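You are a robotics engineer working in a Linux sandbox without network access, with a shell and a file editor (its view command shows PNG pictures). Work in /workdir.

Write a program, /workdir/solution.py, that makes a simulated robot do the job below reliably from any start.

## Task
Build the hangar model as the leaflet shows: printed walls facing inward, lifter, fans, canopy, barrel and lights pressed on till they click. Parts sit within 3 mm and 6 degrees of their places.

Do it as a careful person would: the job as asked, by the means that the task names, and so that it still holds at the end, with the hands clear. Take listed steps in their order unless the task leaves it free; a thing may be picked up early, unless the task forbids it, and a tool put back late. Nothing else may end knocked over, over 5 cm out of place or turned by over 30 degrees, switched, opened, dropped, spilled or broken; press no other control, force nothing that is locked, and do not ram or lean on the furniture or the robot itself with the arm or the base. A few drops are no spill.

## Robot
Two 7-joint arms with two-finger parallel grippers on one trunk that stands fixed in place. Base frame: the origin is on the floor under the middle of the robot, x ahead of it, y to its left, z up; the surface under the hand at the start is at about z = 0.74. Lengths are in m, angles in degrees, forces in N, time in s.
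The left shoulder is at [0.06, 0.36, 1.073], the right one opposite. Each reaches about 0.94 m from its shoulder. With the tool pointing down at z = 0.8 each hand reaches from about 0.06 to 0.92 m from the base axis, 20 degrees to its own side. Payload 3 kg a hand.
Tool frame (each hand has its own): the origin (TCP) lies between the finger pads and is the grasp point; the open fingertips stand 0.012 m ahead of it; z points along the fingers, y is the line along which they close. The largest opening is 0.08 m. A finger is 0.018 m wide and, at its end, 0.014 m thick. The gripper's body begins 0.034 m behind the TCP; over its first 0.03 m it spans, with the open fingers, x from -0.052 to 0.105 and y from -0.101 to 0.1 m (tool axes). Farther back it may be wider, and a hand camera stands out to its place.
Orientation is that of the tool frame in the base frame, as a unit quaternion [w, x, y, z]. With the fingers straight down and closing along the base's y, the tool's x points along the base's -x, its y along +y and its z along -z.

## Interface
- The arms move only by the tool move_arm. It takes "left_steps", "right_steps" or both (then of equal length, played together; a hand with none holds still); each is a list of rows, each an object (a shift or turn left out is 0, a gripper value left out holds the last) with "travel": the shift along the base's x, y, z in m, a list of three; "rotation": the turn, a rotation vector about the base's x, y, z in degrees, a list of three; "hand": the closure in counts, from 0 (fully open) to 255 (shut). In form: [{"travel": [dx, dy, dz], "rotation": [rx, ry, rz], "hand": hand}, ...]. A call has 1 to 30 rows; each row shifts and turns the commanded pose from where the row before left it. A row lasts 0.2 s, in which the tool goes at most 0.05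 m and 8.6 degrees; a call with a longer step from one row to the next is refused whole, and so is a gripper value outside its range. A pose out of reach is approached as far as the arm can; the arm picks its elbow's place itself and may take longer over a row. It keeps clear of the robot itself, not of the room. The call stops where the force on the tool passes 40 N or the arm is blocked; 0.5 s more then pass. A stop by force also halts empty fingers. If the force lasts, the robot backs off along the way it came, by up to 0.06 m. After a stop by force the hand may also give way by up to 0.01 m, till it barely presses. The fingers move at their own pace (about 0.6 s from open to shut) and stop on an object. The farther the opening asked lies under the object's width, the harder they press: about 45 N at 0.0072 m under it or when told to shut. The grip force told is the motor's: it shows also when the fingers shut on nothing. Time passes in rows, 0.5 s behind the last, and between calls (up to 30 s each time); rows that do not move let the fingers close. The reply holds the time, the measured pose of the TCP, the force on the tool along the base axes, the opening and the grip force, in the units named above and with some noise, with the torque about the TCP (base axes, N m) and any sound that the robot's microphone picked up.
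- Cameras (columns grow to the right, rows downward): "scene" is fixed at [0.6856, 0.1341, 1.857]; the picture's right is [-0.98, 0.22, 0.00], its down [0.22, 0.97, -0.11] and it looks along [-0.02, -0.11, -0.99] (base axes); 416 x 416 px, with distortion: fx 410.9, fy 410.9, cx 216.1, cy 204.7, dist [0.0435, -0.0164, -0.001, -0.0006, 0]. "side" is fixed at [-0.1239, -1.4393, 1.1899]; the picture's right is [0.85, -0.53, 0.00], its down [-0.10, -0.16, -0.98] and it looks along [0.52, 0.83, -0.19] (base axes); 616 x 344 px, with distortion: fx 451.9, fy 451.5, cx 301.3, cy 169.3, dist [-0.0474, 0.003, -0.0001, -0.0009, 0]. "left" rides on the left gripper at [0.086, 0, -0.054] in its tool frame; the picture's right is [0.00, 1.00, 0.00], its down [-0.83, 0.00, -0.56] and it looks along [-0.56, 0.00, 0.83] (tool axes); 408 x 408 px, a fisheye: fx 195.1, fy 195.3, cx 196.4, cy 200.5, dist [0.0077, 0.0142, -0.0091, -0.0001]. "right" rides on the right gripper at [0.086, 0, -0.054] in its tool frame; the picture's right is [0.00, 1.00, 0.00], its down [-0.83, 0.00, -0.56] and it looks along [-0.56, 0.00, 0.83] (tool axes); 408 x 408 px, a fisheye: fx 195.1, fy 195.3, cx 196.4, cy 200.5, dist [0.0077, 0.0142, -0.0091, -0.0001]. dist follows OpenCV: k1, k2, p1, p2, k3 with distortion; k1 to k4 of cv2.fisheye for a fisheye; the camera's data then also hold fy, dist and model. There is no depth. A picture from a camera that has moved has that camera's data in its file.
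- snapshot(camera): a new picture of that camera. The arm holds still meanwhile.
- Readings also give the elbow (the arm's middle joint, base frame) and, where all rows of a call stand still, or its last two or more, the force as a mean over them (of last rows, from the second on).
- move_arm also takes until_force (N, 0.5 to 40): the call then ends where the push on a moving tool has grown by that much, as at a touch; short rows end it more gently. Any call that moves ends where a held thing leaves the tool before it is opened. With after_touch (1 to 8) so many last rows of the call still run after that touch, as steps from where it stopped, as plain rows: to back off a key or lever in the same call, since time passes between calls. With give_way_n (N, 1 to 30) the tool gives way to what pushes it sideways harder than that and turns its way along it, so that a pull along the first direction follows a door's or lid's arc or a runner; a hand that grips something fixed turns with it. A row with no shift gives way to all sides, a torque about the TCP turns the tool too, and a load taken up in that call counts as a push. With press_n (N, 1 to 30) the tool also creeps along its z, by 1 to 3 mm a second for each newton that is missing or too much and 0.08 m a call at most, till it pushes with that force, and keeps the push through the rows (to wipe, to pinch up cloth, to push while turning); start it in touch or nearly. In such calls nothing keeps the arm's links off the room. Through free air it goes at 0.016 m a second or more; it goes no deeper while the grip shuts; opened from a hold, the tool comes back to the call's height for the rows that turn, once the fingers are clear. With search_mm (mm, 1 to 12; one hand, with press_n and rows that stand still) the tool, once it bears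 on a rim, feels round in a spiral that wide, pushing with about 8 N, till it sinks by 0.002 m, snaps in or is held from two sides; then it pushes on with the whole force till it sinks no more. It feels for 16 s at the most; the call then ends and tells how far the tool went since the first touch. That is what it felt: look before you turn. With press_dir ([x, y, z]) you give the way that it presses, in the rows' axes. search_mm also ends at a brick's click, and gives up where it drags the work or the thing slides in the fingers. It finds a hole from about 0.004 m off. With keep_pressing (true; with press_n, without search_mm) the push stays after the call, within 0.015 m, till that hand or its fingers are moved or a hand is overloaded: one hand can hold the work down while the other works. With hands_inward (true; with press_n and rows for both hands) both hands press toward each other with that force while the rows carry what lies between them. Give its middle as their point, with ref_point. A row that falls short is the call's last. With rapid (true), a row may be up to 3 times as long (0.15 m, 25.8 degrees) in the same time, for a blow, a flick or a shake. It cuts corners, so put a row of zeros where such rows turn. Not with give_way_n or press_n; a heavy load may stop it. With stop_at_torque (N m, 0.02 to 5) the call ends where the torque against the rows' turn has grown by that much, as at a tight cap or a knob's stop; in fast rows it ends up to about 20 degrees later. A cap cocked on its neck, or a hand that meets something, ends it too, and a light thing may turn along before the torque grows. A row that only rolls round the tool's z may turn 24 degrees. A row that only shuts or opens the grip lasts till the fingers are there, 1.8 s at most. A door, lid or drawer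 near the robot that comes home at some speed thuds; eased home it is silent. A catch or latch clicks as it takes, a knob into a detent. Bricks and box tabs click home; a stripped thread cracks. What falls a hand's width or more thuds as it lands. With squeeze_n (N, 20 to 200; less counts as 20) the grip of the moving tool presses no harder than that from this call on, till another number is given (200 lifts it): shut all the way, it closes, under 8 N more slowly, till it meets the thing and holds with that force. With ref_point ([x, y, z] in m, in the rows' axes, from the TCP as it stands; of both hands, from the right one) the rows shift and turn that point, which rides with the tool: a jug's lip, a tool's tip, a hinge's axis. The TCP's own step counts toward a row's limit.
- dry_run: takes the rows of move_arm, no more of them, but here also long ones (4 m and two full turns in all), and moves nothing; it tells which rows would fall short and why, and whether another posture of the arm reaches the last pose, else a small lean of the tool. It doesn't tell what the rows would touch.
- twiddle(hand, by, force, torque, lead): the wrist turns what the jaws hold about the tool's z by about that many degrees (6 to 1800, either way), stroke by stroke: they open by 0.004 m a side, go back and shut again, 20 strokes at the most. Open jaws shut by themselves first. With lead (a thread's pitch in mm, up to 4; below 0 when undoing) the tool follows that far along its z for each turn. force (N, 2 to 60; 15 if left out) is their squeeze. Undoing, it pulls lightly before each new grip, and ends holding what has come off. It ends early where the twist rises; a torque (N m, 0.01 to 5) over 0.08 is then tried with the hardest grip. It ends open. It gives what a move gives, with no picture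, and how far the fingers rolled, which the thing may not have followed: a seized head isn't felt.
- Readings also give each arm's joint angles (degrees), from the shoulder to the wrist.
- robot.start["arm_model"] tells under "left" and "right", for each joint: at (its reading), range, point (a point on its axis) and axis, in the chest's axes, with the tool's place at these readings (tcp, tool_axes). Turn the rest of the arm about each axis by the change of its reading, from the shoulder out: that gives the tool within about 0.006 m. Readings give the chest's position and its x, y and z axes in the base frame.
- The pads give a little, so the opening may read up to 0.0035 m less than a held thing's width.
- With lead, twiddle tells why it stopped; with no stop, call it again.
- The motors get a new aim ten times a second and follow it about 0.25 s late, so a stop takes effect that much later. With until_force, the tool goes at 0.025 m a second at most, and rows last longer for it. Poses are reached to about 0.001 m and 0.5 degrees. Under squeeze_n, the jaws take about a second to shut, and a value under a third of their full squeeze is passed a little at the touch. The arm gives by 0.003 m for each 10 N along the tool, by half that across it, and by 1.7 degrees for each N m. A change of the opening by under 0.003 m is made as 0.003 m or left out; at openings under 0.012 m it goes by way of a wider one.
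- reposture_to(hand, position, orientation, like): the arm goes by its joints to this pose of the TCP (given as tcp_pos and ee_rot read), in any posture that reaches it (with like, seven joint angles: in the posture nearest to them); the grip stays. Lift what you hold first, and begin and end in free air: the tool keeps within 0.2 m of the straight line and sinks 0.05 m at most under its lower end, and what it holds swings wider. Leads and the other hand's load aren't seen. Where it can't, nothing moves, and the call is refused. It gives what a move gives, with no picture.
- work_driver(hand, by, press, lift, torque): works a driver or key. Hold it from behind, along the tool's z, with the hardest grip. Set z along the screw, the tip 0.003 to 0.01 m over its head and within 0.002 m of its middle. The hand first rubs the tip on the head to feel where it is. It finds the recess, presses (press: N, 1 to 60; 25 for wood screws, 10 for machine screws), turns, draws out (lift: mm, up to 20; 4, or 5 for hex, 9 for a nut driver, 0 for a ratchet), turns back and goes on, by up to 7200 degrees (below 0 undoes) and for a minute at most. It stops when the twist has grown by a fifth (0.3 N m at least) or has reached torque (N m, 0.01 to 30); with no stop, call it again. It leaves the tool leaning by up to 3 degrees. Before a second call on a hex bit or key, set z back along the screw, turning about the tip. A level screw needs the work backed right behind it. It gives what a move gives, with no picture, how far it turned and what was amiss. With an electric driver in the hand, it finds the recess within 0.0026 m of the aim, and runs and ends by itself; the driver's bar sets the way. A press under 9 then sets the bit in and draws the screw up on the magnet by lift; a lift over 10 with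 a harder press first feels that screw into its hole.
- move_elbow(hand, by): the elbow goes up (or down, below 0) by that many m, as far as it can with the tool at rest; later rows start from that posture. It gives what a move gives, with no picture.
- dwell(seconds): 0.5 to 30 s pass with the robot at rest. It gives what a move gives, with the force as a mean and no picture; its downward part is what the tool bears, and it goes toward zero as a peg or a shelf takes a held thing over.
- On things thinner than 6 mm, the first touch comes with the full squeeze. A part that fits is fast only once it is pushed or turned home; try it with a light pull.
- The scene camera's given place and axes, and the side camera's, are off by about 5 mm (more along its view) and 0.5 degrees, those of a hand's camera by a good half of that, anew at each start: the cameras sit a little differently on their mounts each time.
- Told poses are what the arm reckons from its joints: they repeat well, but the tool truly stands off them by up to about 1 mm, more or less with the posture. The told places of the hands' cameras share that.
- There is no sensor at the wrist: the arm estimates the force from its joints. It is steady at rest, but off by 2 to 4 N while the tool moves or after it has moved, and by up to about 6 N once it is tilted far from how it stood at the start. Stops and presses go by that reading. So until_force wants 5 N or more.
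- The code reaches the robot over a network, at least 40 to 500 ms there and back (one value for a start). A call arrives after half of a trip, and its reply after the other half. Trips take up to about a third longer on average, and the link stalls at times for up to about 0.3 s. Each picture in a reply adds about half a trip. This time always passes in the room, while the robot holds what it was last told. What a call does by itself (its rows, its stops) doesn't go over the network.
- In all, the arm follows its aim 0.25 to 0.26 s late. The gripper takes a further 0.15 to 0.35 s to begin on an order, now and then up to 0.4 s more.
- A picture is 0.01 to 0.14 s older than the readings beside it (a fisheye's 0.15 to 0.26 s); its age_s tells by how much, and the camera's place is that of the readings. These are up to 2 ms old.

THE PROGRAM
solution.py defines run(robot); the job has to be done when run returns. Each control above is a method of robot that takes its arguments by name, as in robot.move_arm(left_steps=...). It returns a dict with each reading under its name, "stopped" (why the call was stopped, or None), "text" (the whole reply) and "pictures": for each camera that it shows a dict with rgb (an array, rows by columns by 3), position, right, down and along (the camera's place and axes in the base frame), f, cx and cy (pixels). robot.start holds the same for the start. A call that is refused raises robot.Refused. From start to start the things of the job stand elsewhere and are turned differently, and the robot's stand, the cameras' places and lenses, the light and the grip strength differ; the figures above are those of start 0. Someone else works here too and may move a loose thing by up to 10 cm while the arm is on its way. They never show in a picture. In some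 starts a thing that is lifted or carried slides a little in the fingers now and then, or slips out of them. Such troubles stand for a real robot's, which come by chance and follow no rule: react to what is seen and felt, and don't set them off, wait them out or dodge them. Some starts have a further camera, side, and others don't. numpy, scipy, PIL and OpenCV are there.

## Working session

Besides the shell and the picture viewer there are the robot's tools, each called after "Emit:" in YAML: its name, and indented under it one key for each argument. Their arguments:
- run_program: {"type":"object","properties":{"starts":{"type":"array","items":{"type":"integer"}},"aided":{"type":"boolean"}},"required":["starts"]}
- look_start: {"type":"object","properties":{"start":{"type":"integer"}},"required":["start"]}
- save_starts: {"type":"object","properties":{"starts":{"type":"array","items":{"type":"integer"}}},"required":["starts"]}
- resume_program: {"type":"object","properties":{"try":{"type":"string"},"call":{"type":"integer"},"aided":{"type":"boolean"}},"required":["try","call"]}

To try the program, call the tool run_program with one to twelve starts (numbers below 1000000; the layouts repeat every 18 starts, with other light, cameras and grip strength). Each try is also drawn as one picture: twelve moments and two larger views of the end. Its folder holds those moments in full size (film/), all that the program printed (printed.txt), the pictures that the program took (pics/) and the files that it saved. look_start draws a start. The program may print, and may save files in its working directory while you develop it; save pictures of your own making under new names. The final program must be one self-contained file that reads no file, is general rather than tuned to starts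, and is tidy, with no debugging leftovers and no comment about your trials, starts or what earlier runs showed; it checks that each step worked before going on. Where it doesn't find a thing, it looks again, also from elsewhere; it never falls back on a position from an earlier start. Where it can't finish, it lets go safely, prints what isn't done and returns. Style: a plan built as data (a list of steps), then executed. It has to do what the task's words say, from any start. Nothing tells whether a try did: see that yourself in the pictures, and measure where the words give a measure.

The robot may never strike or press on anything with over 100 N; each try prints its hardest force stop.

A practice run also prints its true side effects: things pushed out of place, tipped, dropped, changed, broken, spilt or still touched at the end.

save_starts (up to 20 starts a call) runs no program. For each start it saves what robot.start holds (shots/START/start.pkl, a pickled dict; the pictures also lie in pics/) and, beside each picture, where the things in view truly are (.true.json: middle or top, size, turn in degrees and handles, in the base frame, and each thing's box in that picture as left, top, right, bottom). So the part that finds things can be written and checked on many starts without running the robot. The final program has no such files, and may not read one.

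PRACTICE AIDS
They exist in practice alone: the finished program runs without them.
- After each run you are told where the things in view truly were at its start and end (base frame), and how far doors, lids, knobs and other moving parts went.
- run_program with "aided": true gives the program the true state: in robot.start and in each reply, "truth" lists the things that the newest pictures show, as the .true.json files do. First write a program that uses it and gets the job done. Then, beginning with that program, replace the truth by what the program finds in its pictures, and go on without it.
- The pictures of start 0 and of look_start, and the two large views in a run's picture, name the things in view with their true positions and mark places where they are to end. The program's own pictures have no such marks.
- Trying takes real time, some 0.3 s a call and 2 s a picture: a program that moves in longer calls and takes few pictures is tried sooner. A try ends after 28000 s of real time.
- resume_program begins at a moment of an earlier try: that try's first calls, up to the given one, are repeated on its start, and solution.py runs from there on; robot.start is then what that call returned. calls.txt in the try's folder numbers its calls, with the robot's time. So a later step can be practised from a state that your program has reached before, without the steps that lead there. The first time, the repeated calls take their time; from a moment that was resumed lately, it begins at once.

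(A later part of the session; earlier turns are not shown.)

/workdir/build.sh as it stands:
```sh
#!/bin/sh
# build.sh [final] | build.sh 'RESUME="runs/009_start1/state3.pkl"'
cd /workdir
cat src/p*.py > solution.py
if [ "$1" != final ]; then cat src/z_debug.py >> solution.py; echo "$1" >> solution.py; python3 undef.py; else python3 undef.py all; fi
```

View /workdir/runs/044_start156/film.png

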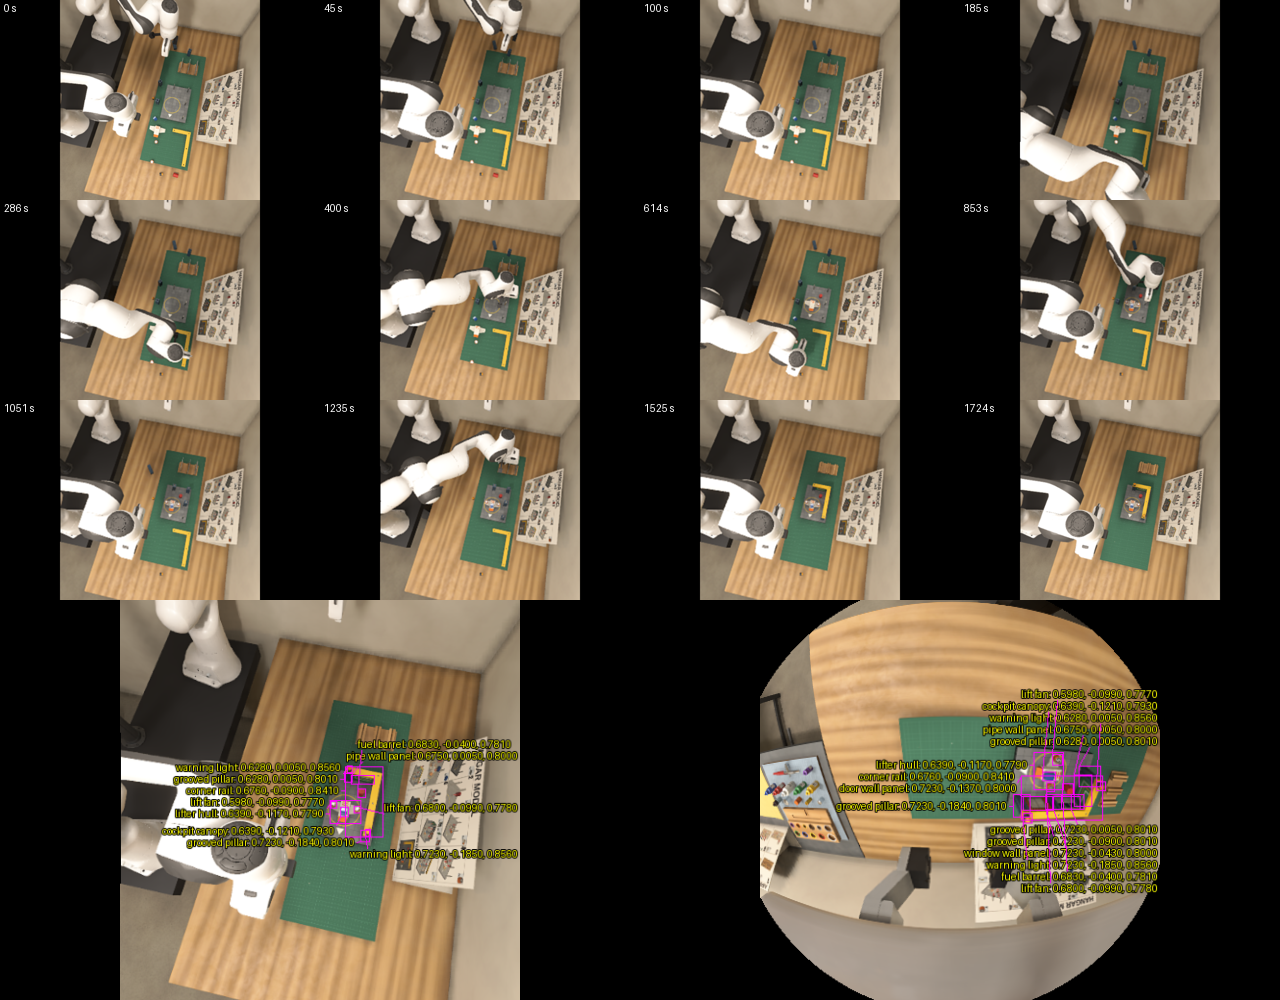

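```bash
cd /workdir && rm -rf src_044 && cp -r src src_044 && ./build.sh final && wc -l solution.py && python3 -c "import ast;ast.parse(open('solution.py').read())" && grep -nE "truth|open\(|pickle|DBG|debug|start [0-9]|trial|earlier run" solution.py | head; sed -n 1,140p solution.py
```

```text
unused globals ['finger_shape', 'run']
unused methods ['carry', 'draw_nearer', 'square_pillars']
long lines []
2423 solution.py
"""Builds the hangar model of the leaflet with two arms and their hand cameras."""
import contextlib
import copy
import itertools
from collections import Counter
from dataclasses import dataclass, field, replace
from functools import cache, cached_property

import cv2
import numpy as np
from scipy.optimize import least_squares
from scipy.spatial.transform import Rotation

MM = 0.001
X, Y, Z = np.eye(3)
HANDS = ("left", "right")
SIDE = {"left": 1, "right": -1}


# ---------------------------------------------------------------- poses (4 x 4)

def pose(position=(0, 0, 0), axes=np.eye(3)):
    T = np.eye(4)
    T[:3, :3], T[:3, 3] = axes, position
    return T


def turn(axis, degrees):
    return pose(axes=cv2.Rodrigues(np.radians(degrees) * np.asarray(axis, float))[0])


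def inverse(T):
    return pose(-T[:3, :3].T @ T[:3, 3], T[:3, :3].T)


def apply(T, points):
    """Points moved by a pose, or by each of a stack of poses."""
    return np.asarray(points) @ T[..., :3, :3].swapaxes(-1, -2) + (T[:3, 3] if T.ndim == 2 else T[:, None, :3, 3])


def shifted(T, by):
    return pose(T[:3, 3] + by, T[:3, :3])


def raised(T, height):
    return shifted(T, Z * max(0, height - T[2, 3]))


def swung(T, vector, point):
    """T turned about a point by a rotation vector (radians, base axes)."""
    return pose(point, cv2.Rodrigues(np.asarray(vector, float))[0]) @ shifted(T, -point)


def swing_onto(a, b):
    """The rotation vector of the shortest turn that takes direction a to direction b."""
    axis = np.cross(a, b)
    return unit(axis if axis.any() else X) * np.arctan2(np.linalg.norm(axis), a @ b)


def nudged(T, twist):
    """T moved by a small shift and turn in its own axes."""
    return T @ pose(twist[:3], cv2.Rodrigues(np.asarray(twist[3:], float))[0])


def rotation_vector(axes):
    return cv2.Rodrigues(axes)[0][:, 0] if np.trace(axes) < 3 - 1e-8 else (axes - axes.T)[[2, 0, 1], [1, 2, 0]] / 2


def twist_between(A, B):
    D = inverse(A) @ B
    return np.r_[D[:3, 3], rotation_vector(D[:3, :3])]


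def gap(A, B):
    """Distance (m) and angle (degrees) between two poses."""
    twist = twist_between(A, B)
    return np.linalg.norm(twist[:3]), np.degrees(np.linalg.norm(twist[3:]))


def unit(v):
    return v / (np.linalg.norm(v, axis=-1, keepdims=True) + 1e-12)


def heading(v):
    return np.degrees(np.arctan2(v[1], v[0]))


def wrapped(degrees):
    return (degrees + 180) % 360 - 180


# ---------------------------------------------------------------- shapes

class Solid:
    """A convex body between two matching loops of corners, given in mm."""

    def __init__(self, lower, upper, paint=None, top_paint=None):
        n = len(lower)
        self.corners = np.vstack([lower, upper]) * MM
        self.faces = [list(range(n)), list(range(n, 2 * n))]
        self.faces += [[i, (i + 1) % n, (i + 1) % n + n, i + n] for i in range(n)]
        self.paints = [paint, top_paint or paint] + [paint] * n
        self.centre = self.corners.mean(0)
        self.radius = np.linalg.norm(self.corners - self.centre, axis=1).max()
        normals = []
        for face in self.faces:
            loop = self.corners[face]
            normal = unit(np.cross(loop - loop[0], np.roll(loop, -1, 0) - loop[0]).sum(0) / MM ** 2)
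            normals.append(normal * np.sign(normal @ (loop.mean(0) - self.centre)))
        self.normals = np.array(normals)
        self.offsets = (self.corners @ self.normals.T).max(0)
        self.edges = [edge for i in range(n) for edge in (
            (i, (i + 1) % n, 0, i + 2), (i + n, (i + 1) % n + n, 1, i + 2), (i, i + n, i + 2, (i - 1) % n + 2))]
        self.outlines = [np.vstack([np.linspace(a, b, 1 + int(np.linalg.norm(b - a) / 0.02), endpoint=False)
                                    for a, b in zip(self.corners[face], self.corners[np.roll(face, -1)])])
                         for face in self.faces]

    def distance(self, points):
        """How far the points lie outside (below 0: inside); a little short near the edges."""
        return (points @ self.normals.T - self.offsets).max(-1)

    def hides(self, eye, points, grown=0.0):
        """Which of the points the body covers, seen from the eye."""
        height = self.normals @ eye - self.offsets - grown
        rate = (points - eye) @ self.normals.T
        rate[np.abs(rate) < 1e-12] = 1e-12
        cut = -height / rate
        return np.where(rate < 0, cut, 0).max(1) < np.where(rate > 0, cut, 1).min(1)


def prism(outline, low, high, *paints):
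    return Solid([(x, y, low) for x, y in outline], [(x, y, high) for x, y in outline], *paints)


def slab(profile, half_width, *paints):
    return Solid([(x, -half_width, z) for x, z in profile], [(x, half_width, z) for x, z in profile], *paints)


def rectangle(xs, ys):
    return [(xs[0], ys[0]), (xs[1], ys[0]), (xs[1], ys[1]), (xs[0], ys[1])]
```

Emit:
run_program:
  starts: [161,162,163,164,165,166]

```text
start 161: the program ran to its end; ended at 1391 s after 652 calls; force stops 0; side effects: none; picture: runs/045_start161/film.png
truly, at the start (base frame, m): grooved pillar middle [0.59, 0.407, 0.785], turned -115.0 degrees; grooved pillar middle [0.641, 0.388, 0.785], turned -101.0 degrees; grooved pillar middle [0.619, 0.164, 0.785], turned -150.0 degrees; grooved pillar middle [0.803, 0.288, 0.785], turned -20.0 degrees; door wall panel middle [0.646, 0.285, 0.79], turned -90.0 degrees; pipe wall panel middle [0.698, 0.285, 0.79], turned -90.0 degrees; window wall panel middle [0.75, 0.285, 0.79], turned -90.0 degrees; corner rail middle [0.735, -0.265, 0.755], turned -90.0 degrees; warning light middle [0.638, -0.358, 0.76], turned 146.0 degrees; warning light middle [0.587, -0.356, 0.76], turned -146.0 degrees; lifter hull middle [0.578, -0.202, 0.763], turned -90.0 degrees; cockpit canopy middle [0.702, -0.417, 0.75], turned -22.0 degrees; fuel barrel middle [0.564, -0.423, 0.751], turned -115.0 degrees; lift fan middle [0.575, -0.142, 0.756], turned 82.0 degrees; lift fan middle [0.53, -0.043, 0.756], turned 153.0 degrees; slotted wall holder middle [0.698, 0.285, 0.76], turned -90.0 degrees
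truly, at the end (base frame, m): grooved pillar middle [0.723, 0.105, 0.801], turned -90.0 degrees; grooved pillar middle [0.628, 0.105, 0.801], turned -90.0 degrees; grooved pillar middle [0.723, -0.085, 0.801], turned -91.0 degrees; grooved pillar middle [0.723, 0.01, 0.801], turned 0.0 degrees; door wall panel middle [0.723, -0.037, 0.8], turned -90.0 degrees; pipe wall panel middle [0.676, 0.105, 0.8], turned 0.0 degrees; window wall panel middle [0.723, 0.057, 0.8], turned -90.0 degrees; corner rail middle [0.675, 0.01, 0.841], turned -90.0 degrees; warning light middle [0.723, -0.085, 0.856], turned -168.0 degrees; warning light middle [0.628, 0.105, 0.856], turned -108.0 degrees; lifter hull middle [0.639, -0.017, 0.779], turned -90.0 degrees; cockpit canopy middle [0.639, -0.022, 0.793], turned -90.0 degrees; fuel barrel middle [0.683, 0.06, 0.781], turned -147.0 degrees; lift fan middle [0.598, 0.0, 0.779], turned 70.0 degrees; lift fan middle [0.68, 0.0, 0.778], turned -63.0 degrees; slotted wall holder middle [0.698, 0.285, 0.76], turned -90.0 degrees
The hangar is built.

start 162: the program ran to its end; ended at 1504 s after 671 calls; force stops 0; side effects: none; picture: runs/045_start162/film.png
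truly, at the start (base frame, m): grooved pillar middle [0.69, 0.213, 0.785], turned -145.0 degrees; grooved pillar middle [0.924, 0.374, 0.751], turned 65.0 degrees; grooved pillar middle [0.564, 0.348, 0.785], turned -24.0 degrees; grooved pillar middle [0.711, 0.267, 0.785], turned -171.0 degrees; door wall panel middle [0.696, 0.335, 0.79], turned -90.0 degrees; pipe wall panel middle [0.748, 0.335, 0.79], turned -90.0 degrees; window wall panel middle [0.8, 0.335, 0.79], turned -90.0 degrees; corner rail middle [0.903, -0.28, 0.751], turned 5.0 degrees; warning light middle [0.57, 0.004, 0.76], turned -9.0 degrees; warning light middle [0.661, -0.205, 0.76], turned -77.0 degrees; lifter hull middle [0.606, -0.128, 0.763], turned 103.0 degrees; cockpit canopy middle [0.75, -0.328, 0.757], turned 108.0 degrees; fuel barrel middle [0.717, -0.374, 0.751], turned -37.0 degrees; lift fan middle [0.609, -0.292, 0.756], turned 30.0 degrees; lift fan middle [0.604, -0.209, 0.756], turned 130.0 degrees; hangar base middle [0.713, 0.06, 0.802], turned -90.0 degrees
truly, at the end (base frame, m): grooved pillar middle [0.773, 0.155, 0.801], turned -93.0 degrees; grooved pillar middle [0.773, -0.035, 0.801], turned -1.0 degrees; grooved pillar middle [0.678, 0.155, 0.801], turned -1.0 degrees; grooved pillar middle [0.773, 0.06, 0.801], turned -89.0 degrees; door wall panel middle [0.773, 0.013, 0.8], turned -90.0 degrees; pipe wall panel middle [0.726, 0.155, 0.8], turned 0.0 degrees; window wall panel middle [0.773, 0.107, 0.8], turned -90.0 degrees; corner rail middle [0.726, 0.06, 0.841], turned -90.0 degrees; warning light middle [0.678, 0.155, 0.856], turned 2.0 degrees; warning light middle [0.773, -0.035, 0.856], turned -57.0 degrees; lifter hull middle [0.689, 0.033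, 0.779], turned -90.0 degrees; cockpit canopy middle [0.689, 0.029, 0.793], turned -90.0 degrees; fuel barrel middle [0.733, 0.11, 0.781], turned 151.0 degrees; lift fan middle [0.73, 0.05, 0.778], turned -161.0 degrees; lift fan middle [0.648, 0.05, 0.778], turned 124.0 degrees; slotted wall holder middle [0.747, 0.335, 0.76], turned -90.0 degrees
The hangar is built.

start 163: the program ran to its end; ended at 2366 s after 974 calls; force stops 0; side effects: none; picture: runs/045_start163/film.png
truly, at the start (base frame, m): grooved pillar middle [0.662, 0.105, 0.785], turned 86.0 degrees; grooved pillar middle [0.543, -0.079, 0.785], turned 163.0 degrees; grooved pillar middle [0.592, 0.28, 0.785], turned -16.0 degrees; grooved pillar middle [0.722, 0.264, 0.785], turned -52.0 degrees; door wall panel middle [0.646, 0.185, 0.79], turned -90.0 degrees; pipe wall panel middle [0.698, 0.185, 0.79], turned -90.0 degrees; window wall panel middle [0.75, 0.185, 0.79], turned -90.0 degrees; corner rail middle [0.736, -0.365, 0.755], turned -90.0 degrees; warning light middle [0.641, -0.288, 0.76], turned -86.0 degrees; warning light middle [0.576, -0.441, 0.76], turned -121.0 degrees; lifter hull middle [0.561, -0.297, 0.763], turned 29.0 degrees; cockpit canopy middle [0.652, -0.235, 0.757], turned 172.0 degrees; fuel barrel middle [0.703, -0.44, 0.765], turned -90.0 degrees; lift fan middle [0.604, -0.5, 0.747], turned -67.0 degrees; lift fan middle [0.706, -0.501, 0.746], turned 170.0 degrees; slotted wall holder middle [0.698, 0.185, 0.76], turned -90.0 degrees
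truly, at the end (base frame, m): grooved pillar middle [0.723, -0.09, 0.801], turned 1.0 degrees; grooved pillar middle [0.723, 0.005, 0.801], turned 180.0 degrees; grooved pillar middle [0.628, 0.005, 0.801], turned -1.0 degrees; grooved pillar middle [0.723, -0.185, 0.801], turned -90.0 degrees; door wall panel middle [0.723, -0.137, 0.8], turned -90.0 degrees; pipe wall panel middle [0.676, 0.005, 0.8], turned 0.0 degrees; window wall panel middle [0.722, -0.043, 0.8], turned -90.0 degrees; corner rail middle [0.676, -0.09, 0.841], turned -90.0 degrees; warning light middle [0.723, -0.185, 0.856], turned -60.0 degrees; warning light middle [0.628, 0.005, 0.856], turned -88.0 degrees; lifter hull middle [0.639, -0.117, 0.779], turned -90.0 degrees; cockpit canopy middle [0.639, -0.122, 0.793], turned -90.0 degrees; fuel barrel middle [0.683, -0.04, 0.781], turned 1.0 degrees; lift fan middle [0.598, -0.1, 0.777], turned 62.0 degrees; lift fan middle [0.68, -0.1, 0.778], turned 58.0 degrees
The hangar is built.

start 164: the program ran to its end; ended at 1552 s after 729 calls; force stops 0; side effects: none; picture: runs/045_start164/film.png
truly, at the start (base frame, m): grooved pillar middle [0.527, 0.341, 0.785], turned -109.0 degrees; grooved pillar middle [0.869, 0.227, 0.751], turned 104.0 degrees; grooved pillar middle [0.601, 0.276, 0.785], turned 35.0 degrees; grooved pillar middle [0.529, -0.014, 0.785], turned -136.0 degrees; door wall panel middle [0.646, 0.235, 0.79], turned -90.0 degrees; pipe wall panel middle [0.698, 0.235, 0.79], turned -90.0 degrees; window wall panel middle [0.75, 0.235, 0.79], turned -90.0 degrees; corner rail middle [0.735, -0.315, 0.755], turned -90.0 degrees; warning light middle [0.585, -0.281, 0.76], turned 62.0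 degrees; warning light middle [0.515, -0.285, 0.76], turned -93.0 degrees; lifter hull middle [0.559, -0.221, 0.763], turned 89.0 degrees; cockpit canopy middle [0.552, -0.41, 0.757], turned 20.0 degrees; fuel barrel middle [0.562, -0.453, 0.756], turned -132.0 degrees; lift fan middle [0.644, -0.201, 0.756], turned -34.0 degrees; lift fan middle [0.641, -0.433, 0.756], turned 101.0 degrees; slotted wall holder middle [0.698, 0.235, 0.76], turned -90.0 degrees
truly, at the end (base frame, m): grooved pillar middle [0.723, -0.04, 0.801], turned -90.0 degrees; grooved pillar middle [0.723, -0.135, 0.801], turned -178.0 degrees; grooved pillar middle [0.723, 0.055, 0.801], turned -2.0 degrees; grooved pillar middle [0.628, 0.055, 0.801], turned 179.0 degrees; door wall panel middle [0.722, -0.088, 0.8], turned -90.0 degrees; pipe wall panel middle [0.676, 0.055, 0.8], turned 0.0 degrees; window wall panel middle [0.722, 0.007, 0.8], turned -90.0 degrees; corner rail middle [0.675, -0.04, 0.841], turned -90.0 degrees; warning light middle [0.723, -0.135, 0.856], turned 68.0 degrees; warning light middle [0.628, 0.055, 0.856], turned -80.0 degrees; lifter hull middle [0.639, -0.067, 0.779], turned -90.0 degrees; cockpit canopy middle [0.639, -0.072, 0.793], turned -90.0 degrees; fuel barrel middle [0.683, 0.01, 0.781], turned 53.0 degrees; lift fan middle [0.598, -0.05, 0.777], turned -38.0 degrees; lift fan middle [0.68, -0.05, 0.778], turned -65.0 degrees; slotted wall holder middle [0.697, 0.235, 0.76], turned -90.0 degrees
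The hangar is built.

start 165: the program ran to its end; ended at 1514 s after 705 calls; force stops 0; side effects: none; picture: runs/045_start165/film.png
truly, at the start (base frame, m): grooved pillar middle [0.56, 0.408, 0.751], turned 155.0 degrees; grooved pillar middle [0.681, 0.424, 0.751], turned -94.0 degrees; grooved pillar middle [0.644, 0.176, 0.785], turned 149.0 degrees; grooved pillar middle [0.695, 0.309, 0.785], turned 69.0 degrees; door wall panel middle [0.696, 0.235, 0.79], turned -90.0 degrees; pipe wall panel middle [0.748, 0.235, 0.79], turned -90.0 degrees; window wall panel middle [0.8, 0.235, 0.79], turned -90.0 degrees; corner rail middle [0.786, -0.315, 0.755], turned -90.0 degrees; warning light middle [0.698, -0.331, 0.76], turned 4.0 degrees; warning light middle [0.633, -0.401, 0.76], turned -21.0 degrees; lifter hull middle [0.55, -0.25, 0.76], turned -143.0 degrees; cockpit canopy middle [0.708, -0.46, 0.75], turned 153.0 degrees; fuel barrel middle [0.643, -0.46, 0.755], turned -112.0 degrees; lift fan middle [0.664, -0.215, 0.756], turned -105.0 degrees; lift fan middle [0.685, -0.377, 0.756], turned 94.0 degrees; slotted wall holder middle [0.748, 0.235, 0.76], turned -90.0 degrees
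truly, at the end (base frame, m): grooved pillar middle [0.731, -0.04, 0.801], turned -1.0 degrees; grooved pillar middle [0.731, -0.135, 0.801], turned -180.0 degrees; grooved pillar middle [0.637, 0.055, 0.801], turned 180.0 degrees; grooved pillar middle [0.732, 0.055, 0.801], turned -1.0 degrees; door wall panel middle [0.731, -0.087, 0.8], turned -90.0 degrees; pipe wall panel middle [0.684, 0.055, 0.8], turned 0.0 degrees; window wall panel middle [0.731, 0.007, 0.8], turned -90.0 degrees; corner rail middle [0.684, -0.04, 0.841], turned -90.0 degrees; warning light middle [0.637, 0.055, 0.856], turned 25.0 degrees; warning light middle [0.731, -0.135, 0.856], turned 7.0 degrees; lifter hull middle [0.647, -0.068, 0.779], turned -90.0 degrees; cockpit canopy middle [0.647, -0.072, 0.793], turned -90.0 degrees; fuel barrel middle [0.692, 0.01, 0.781], turned -156.0 degrees; lift fan middle [0.688, -0.05, 0.777], turned 57.0 degrees; lift fan middle [0.606, -0.05, 0.777], turned 108.0 degrees
The hangar is built.

start 166: the program ran to its end; ended at 1410 s after 653 calls; force stops 0; side effects: none; picture: runs/045_start166/film.png
truly, at the start (base frame, m): grooved pillar middle [0.737, 0.311, 0.785], turned -24.0 degrees; grooved pillar middle [0.527, 0.303, 0.785], turned 144.0 degrees; grooved pillar middle [0.532, 0.081, 0.785], turned 76.0 degrees; grooved pillar middle [0.465, 0.214, 0.751], turned 116.0 degrees; door wall panel middle [0.646, 0.235, 0.79], turned -90.0 degrees; pipe wall panel middle [0.698, 0.235, 0.79], turned -90.0 degrees; window wall panel middle [0.75, 0.235, 0.79], turned -90.0 degrees; corner rail middle [0.736, -0.315, 0.755], turned -90.0 degrees; warning light middle [0.643, -0.492, 0.748], turned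 -178.0 degrees; warning light middle [0.583, -0.374, 0.76], turned -91.0 degrees; lifter hull middle [0.535, -0.252, 0.763], turned -132.0 degrees; cockpit canopy middle [0.627, -0.277, 0.757], turned -163.0 degrees; fuel barrel middle [0.703, -0.39, 0.765], turned -90.0 degrees; lift fan middle [0.569, -0.456, 0.75], turned -13.0 degrees; lift fan middle [0.633, -0.211, 0.756], turned 84.0 degrees; slotted wall holder middle [0.698, 0.235, 0.76], turned -90.0 degrees
truly, at the end (base frame, m): grooved pillar middle [0.723, 0.055, 0.801], turned 0.0 degrees; grooved pillar middle [0.723, -0.041, 0.801], turned 180.0 degrees; grooved pillar middle [0.629, 0.054, 0.801], turned 90.0 degrees; grooved pillar middle [0.723, -0.135, 0.801], turned -92.0 degrees; door wall panel middle [0.723, -0.088, 0.8], turned -90.0 degrees; pipe wall panel middle [0.676, 0.055, 0.8], turned 0.0 degrees; window wall panel middle [0.723, 0.006, 0.8], turned -90.0 degrees; corner rail middle [0.676, -0.04, 0.841], turned -90.0 degrees; warning light middle [0.629, 0.055, 0.856], turned -36.0 degrees; warning light middle [0.723, -0.135, 0.856], turned -84.0 degrees; lifter hull middle [0.639, -0.067, 0.779], turned -90.0 degrees; cockpit canopy middle [0.639, -0.072, 0.793], turned -90.0 degrees; fuel barrel middle [0.684, 0.01, 0.781], turned 4.0 degrees; lift fan middle [0.598, -0.05, 0.777], turned -26.0 degrees; lift fan middle [0.68, -0.05, 0.778], turned -127.0 degrees; slotted wall holder middle [0.697, 0.235, 0.76], turned -90.0 degrees
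The hangar is built.
```

```bash
cd /workdir && ls runs/045_start161 && wc -l runs/045_start161/calls.txt && sed -n 200,215p runs/045_start161/calls.txt | cut -c1-260; grep -c -i click runs/045_start16*/calls.txt; cat runs/045_start163/printed.txt
```

```text
calls.txt
film
film.png
pics
printed.txt
solution.py
652 runs/045_start161/calls.txt
200 456.0 s move_arm
201 456.1 s snapshot
202 457.6 s move_arm
203 462.1 s move_arm
204 463.2 s reposture_to
205 465.8 s move_arm
206 472.1 s move_arm
207 472.2 s snapshot
208 475.7 s move_arm
209 475.8 s snapshot
210 478.9 s move_arm
211 479.0 s snapshot
212 480.2 s dry_run
213 480.3 s dry_run
214 482.1 s move_arm
215 484.9 s move_arm
runs/045_start161/calls.txt:0
runs/045_start162/calls.txt:0
runs/045_start163/calls.txt:0
runs/045_start164/calls.txt:0
runs/045_start165/calls.txt:0
runs/045_start166/calls.txt:0
The hangar is built.
```

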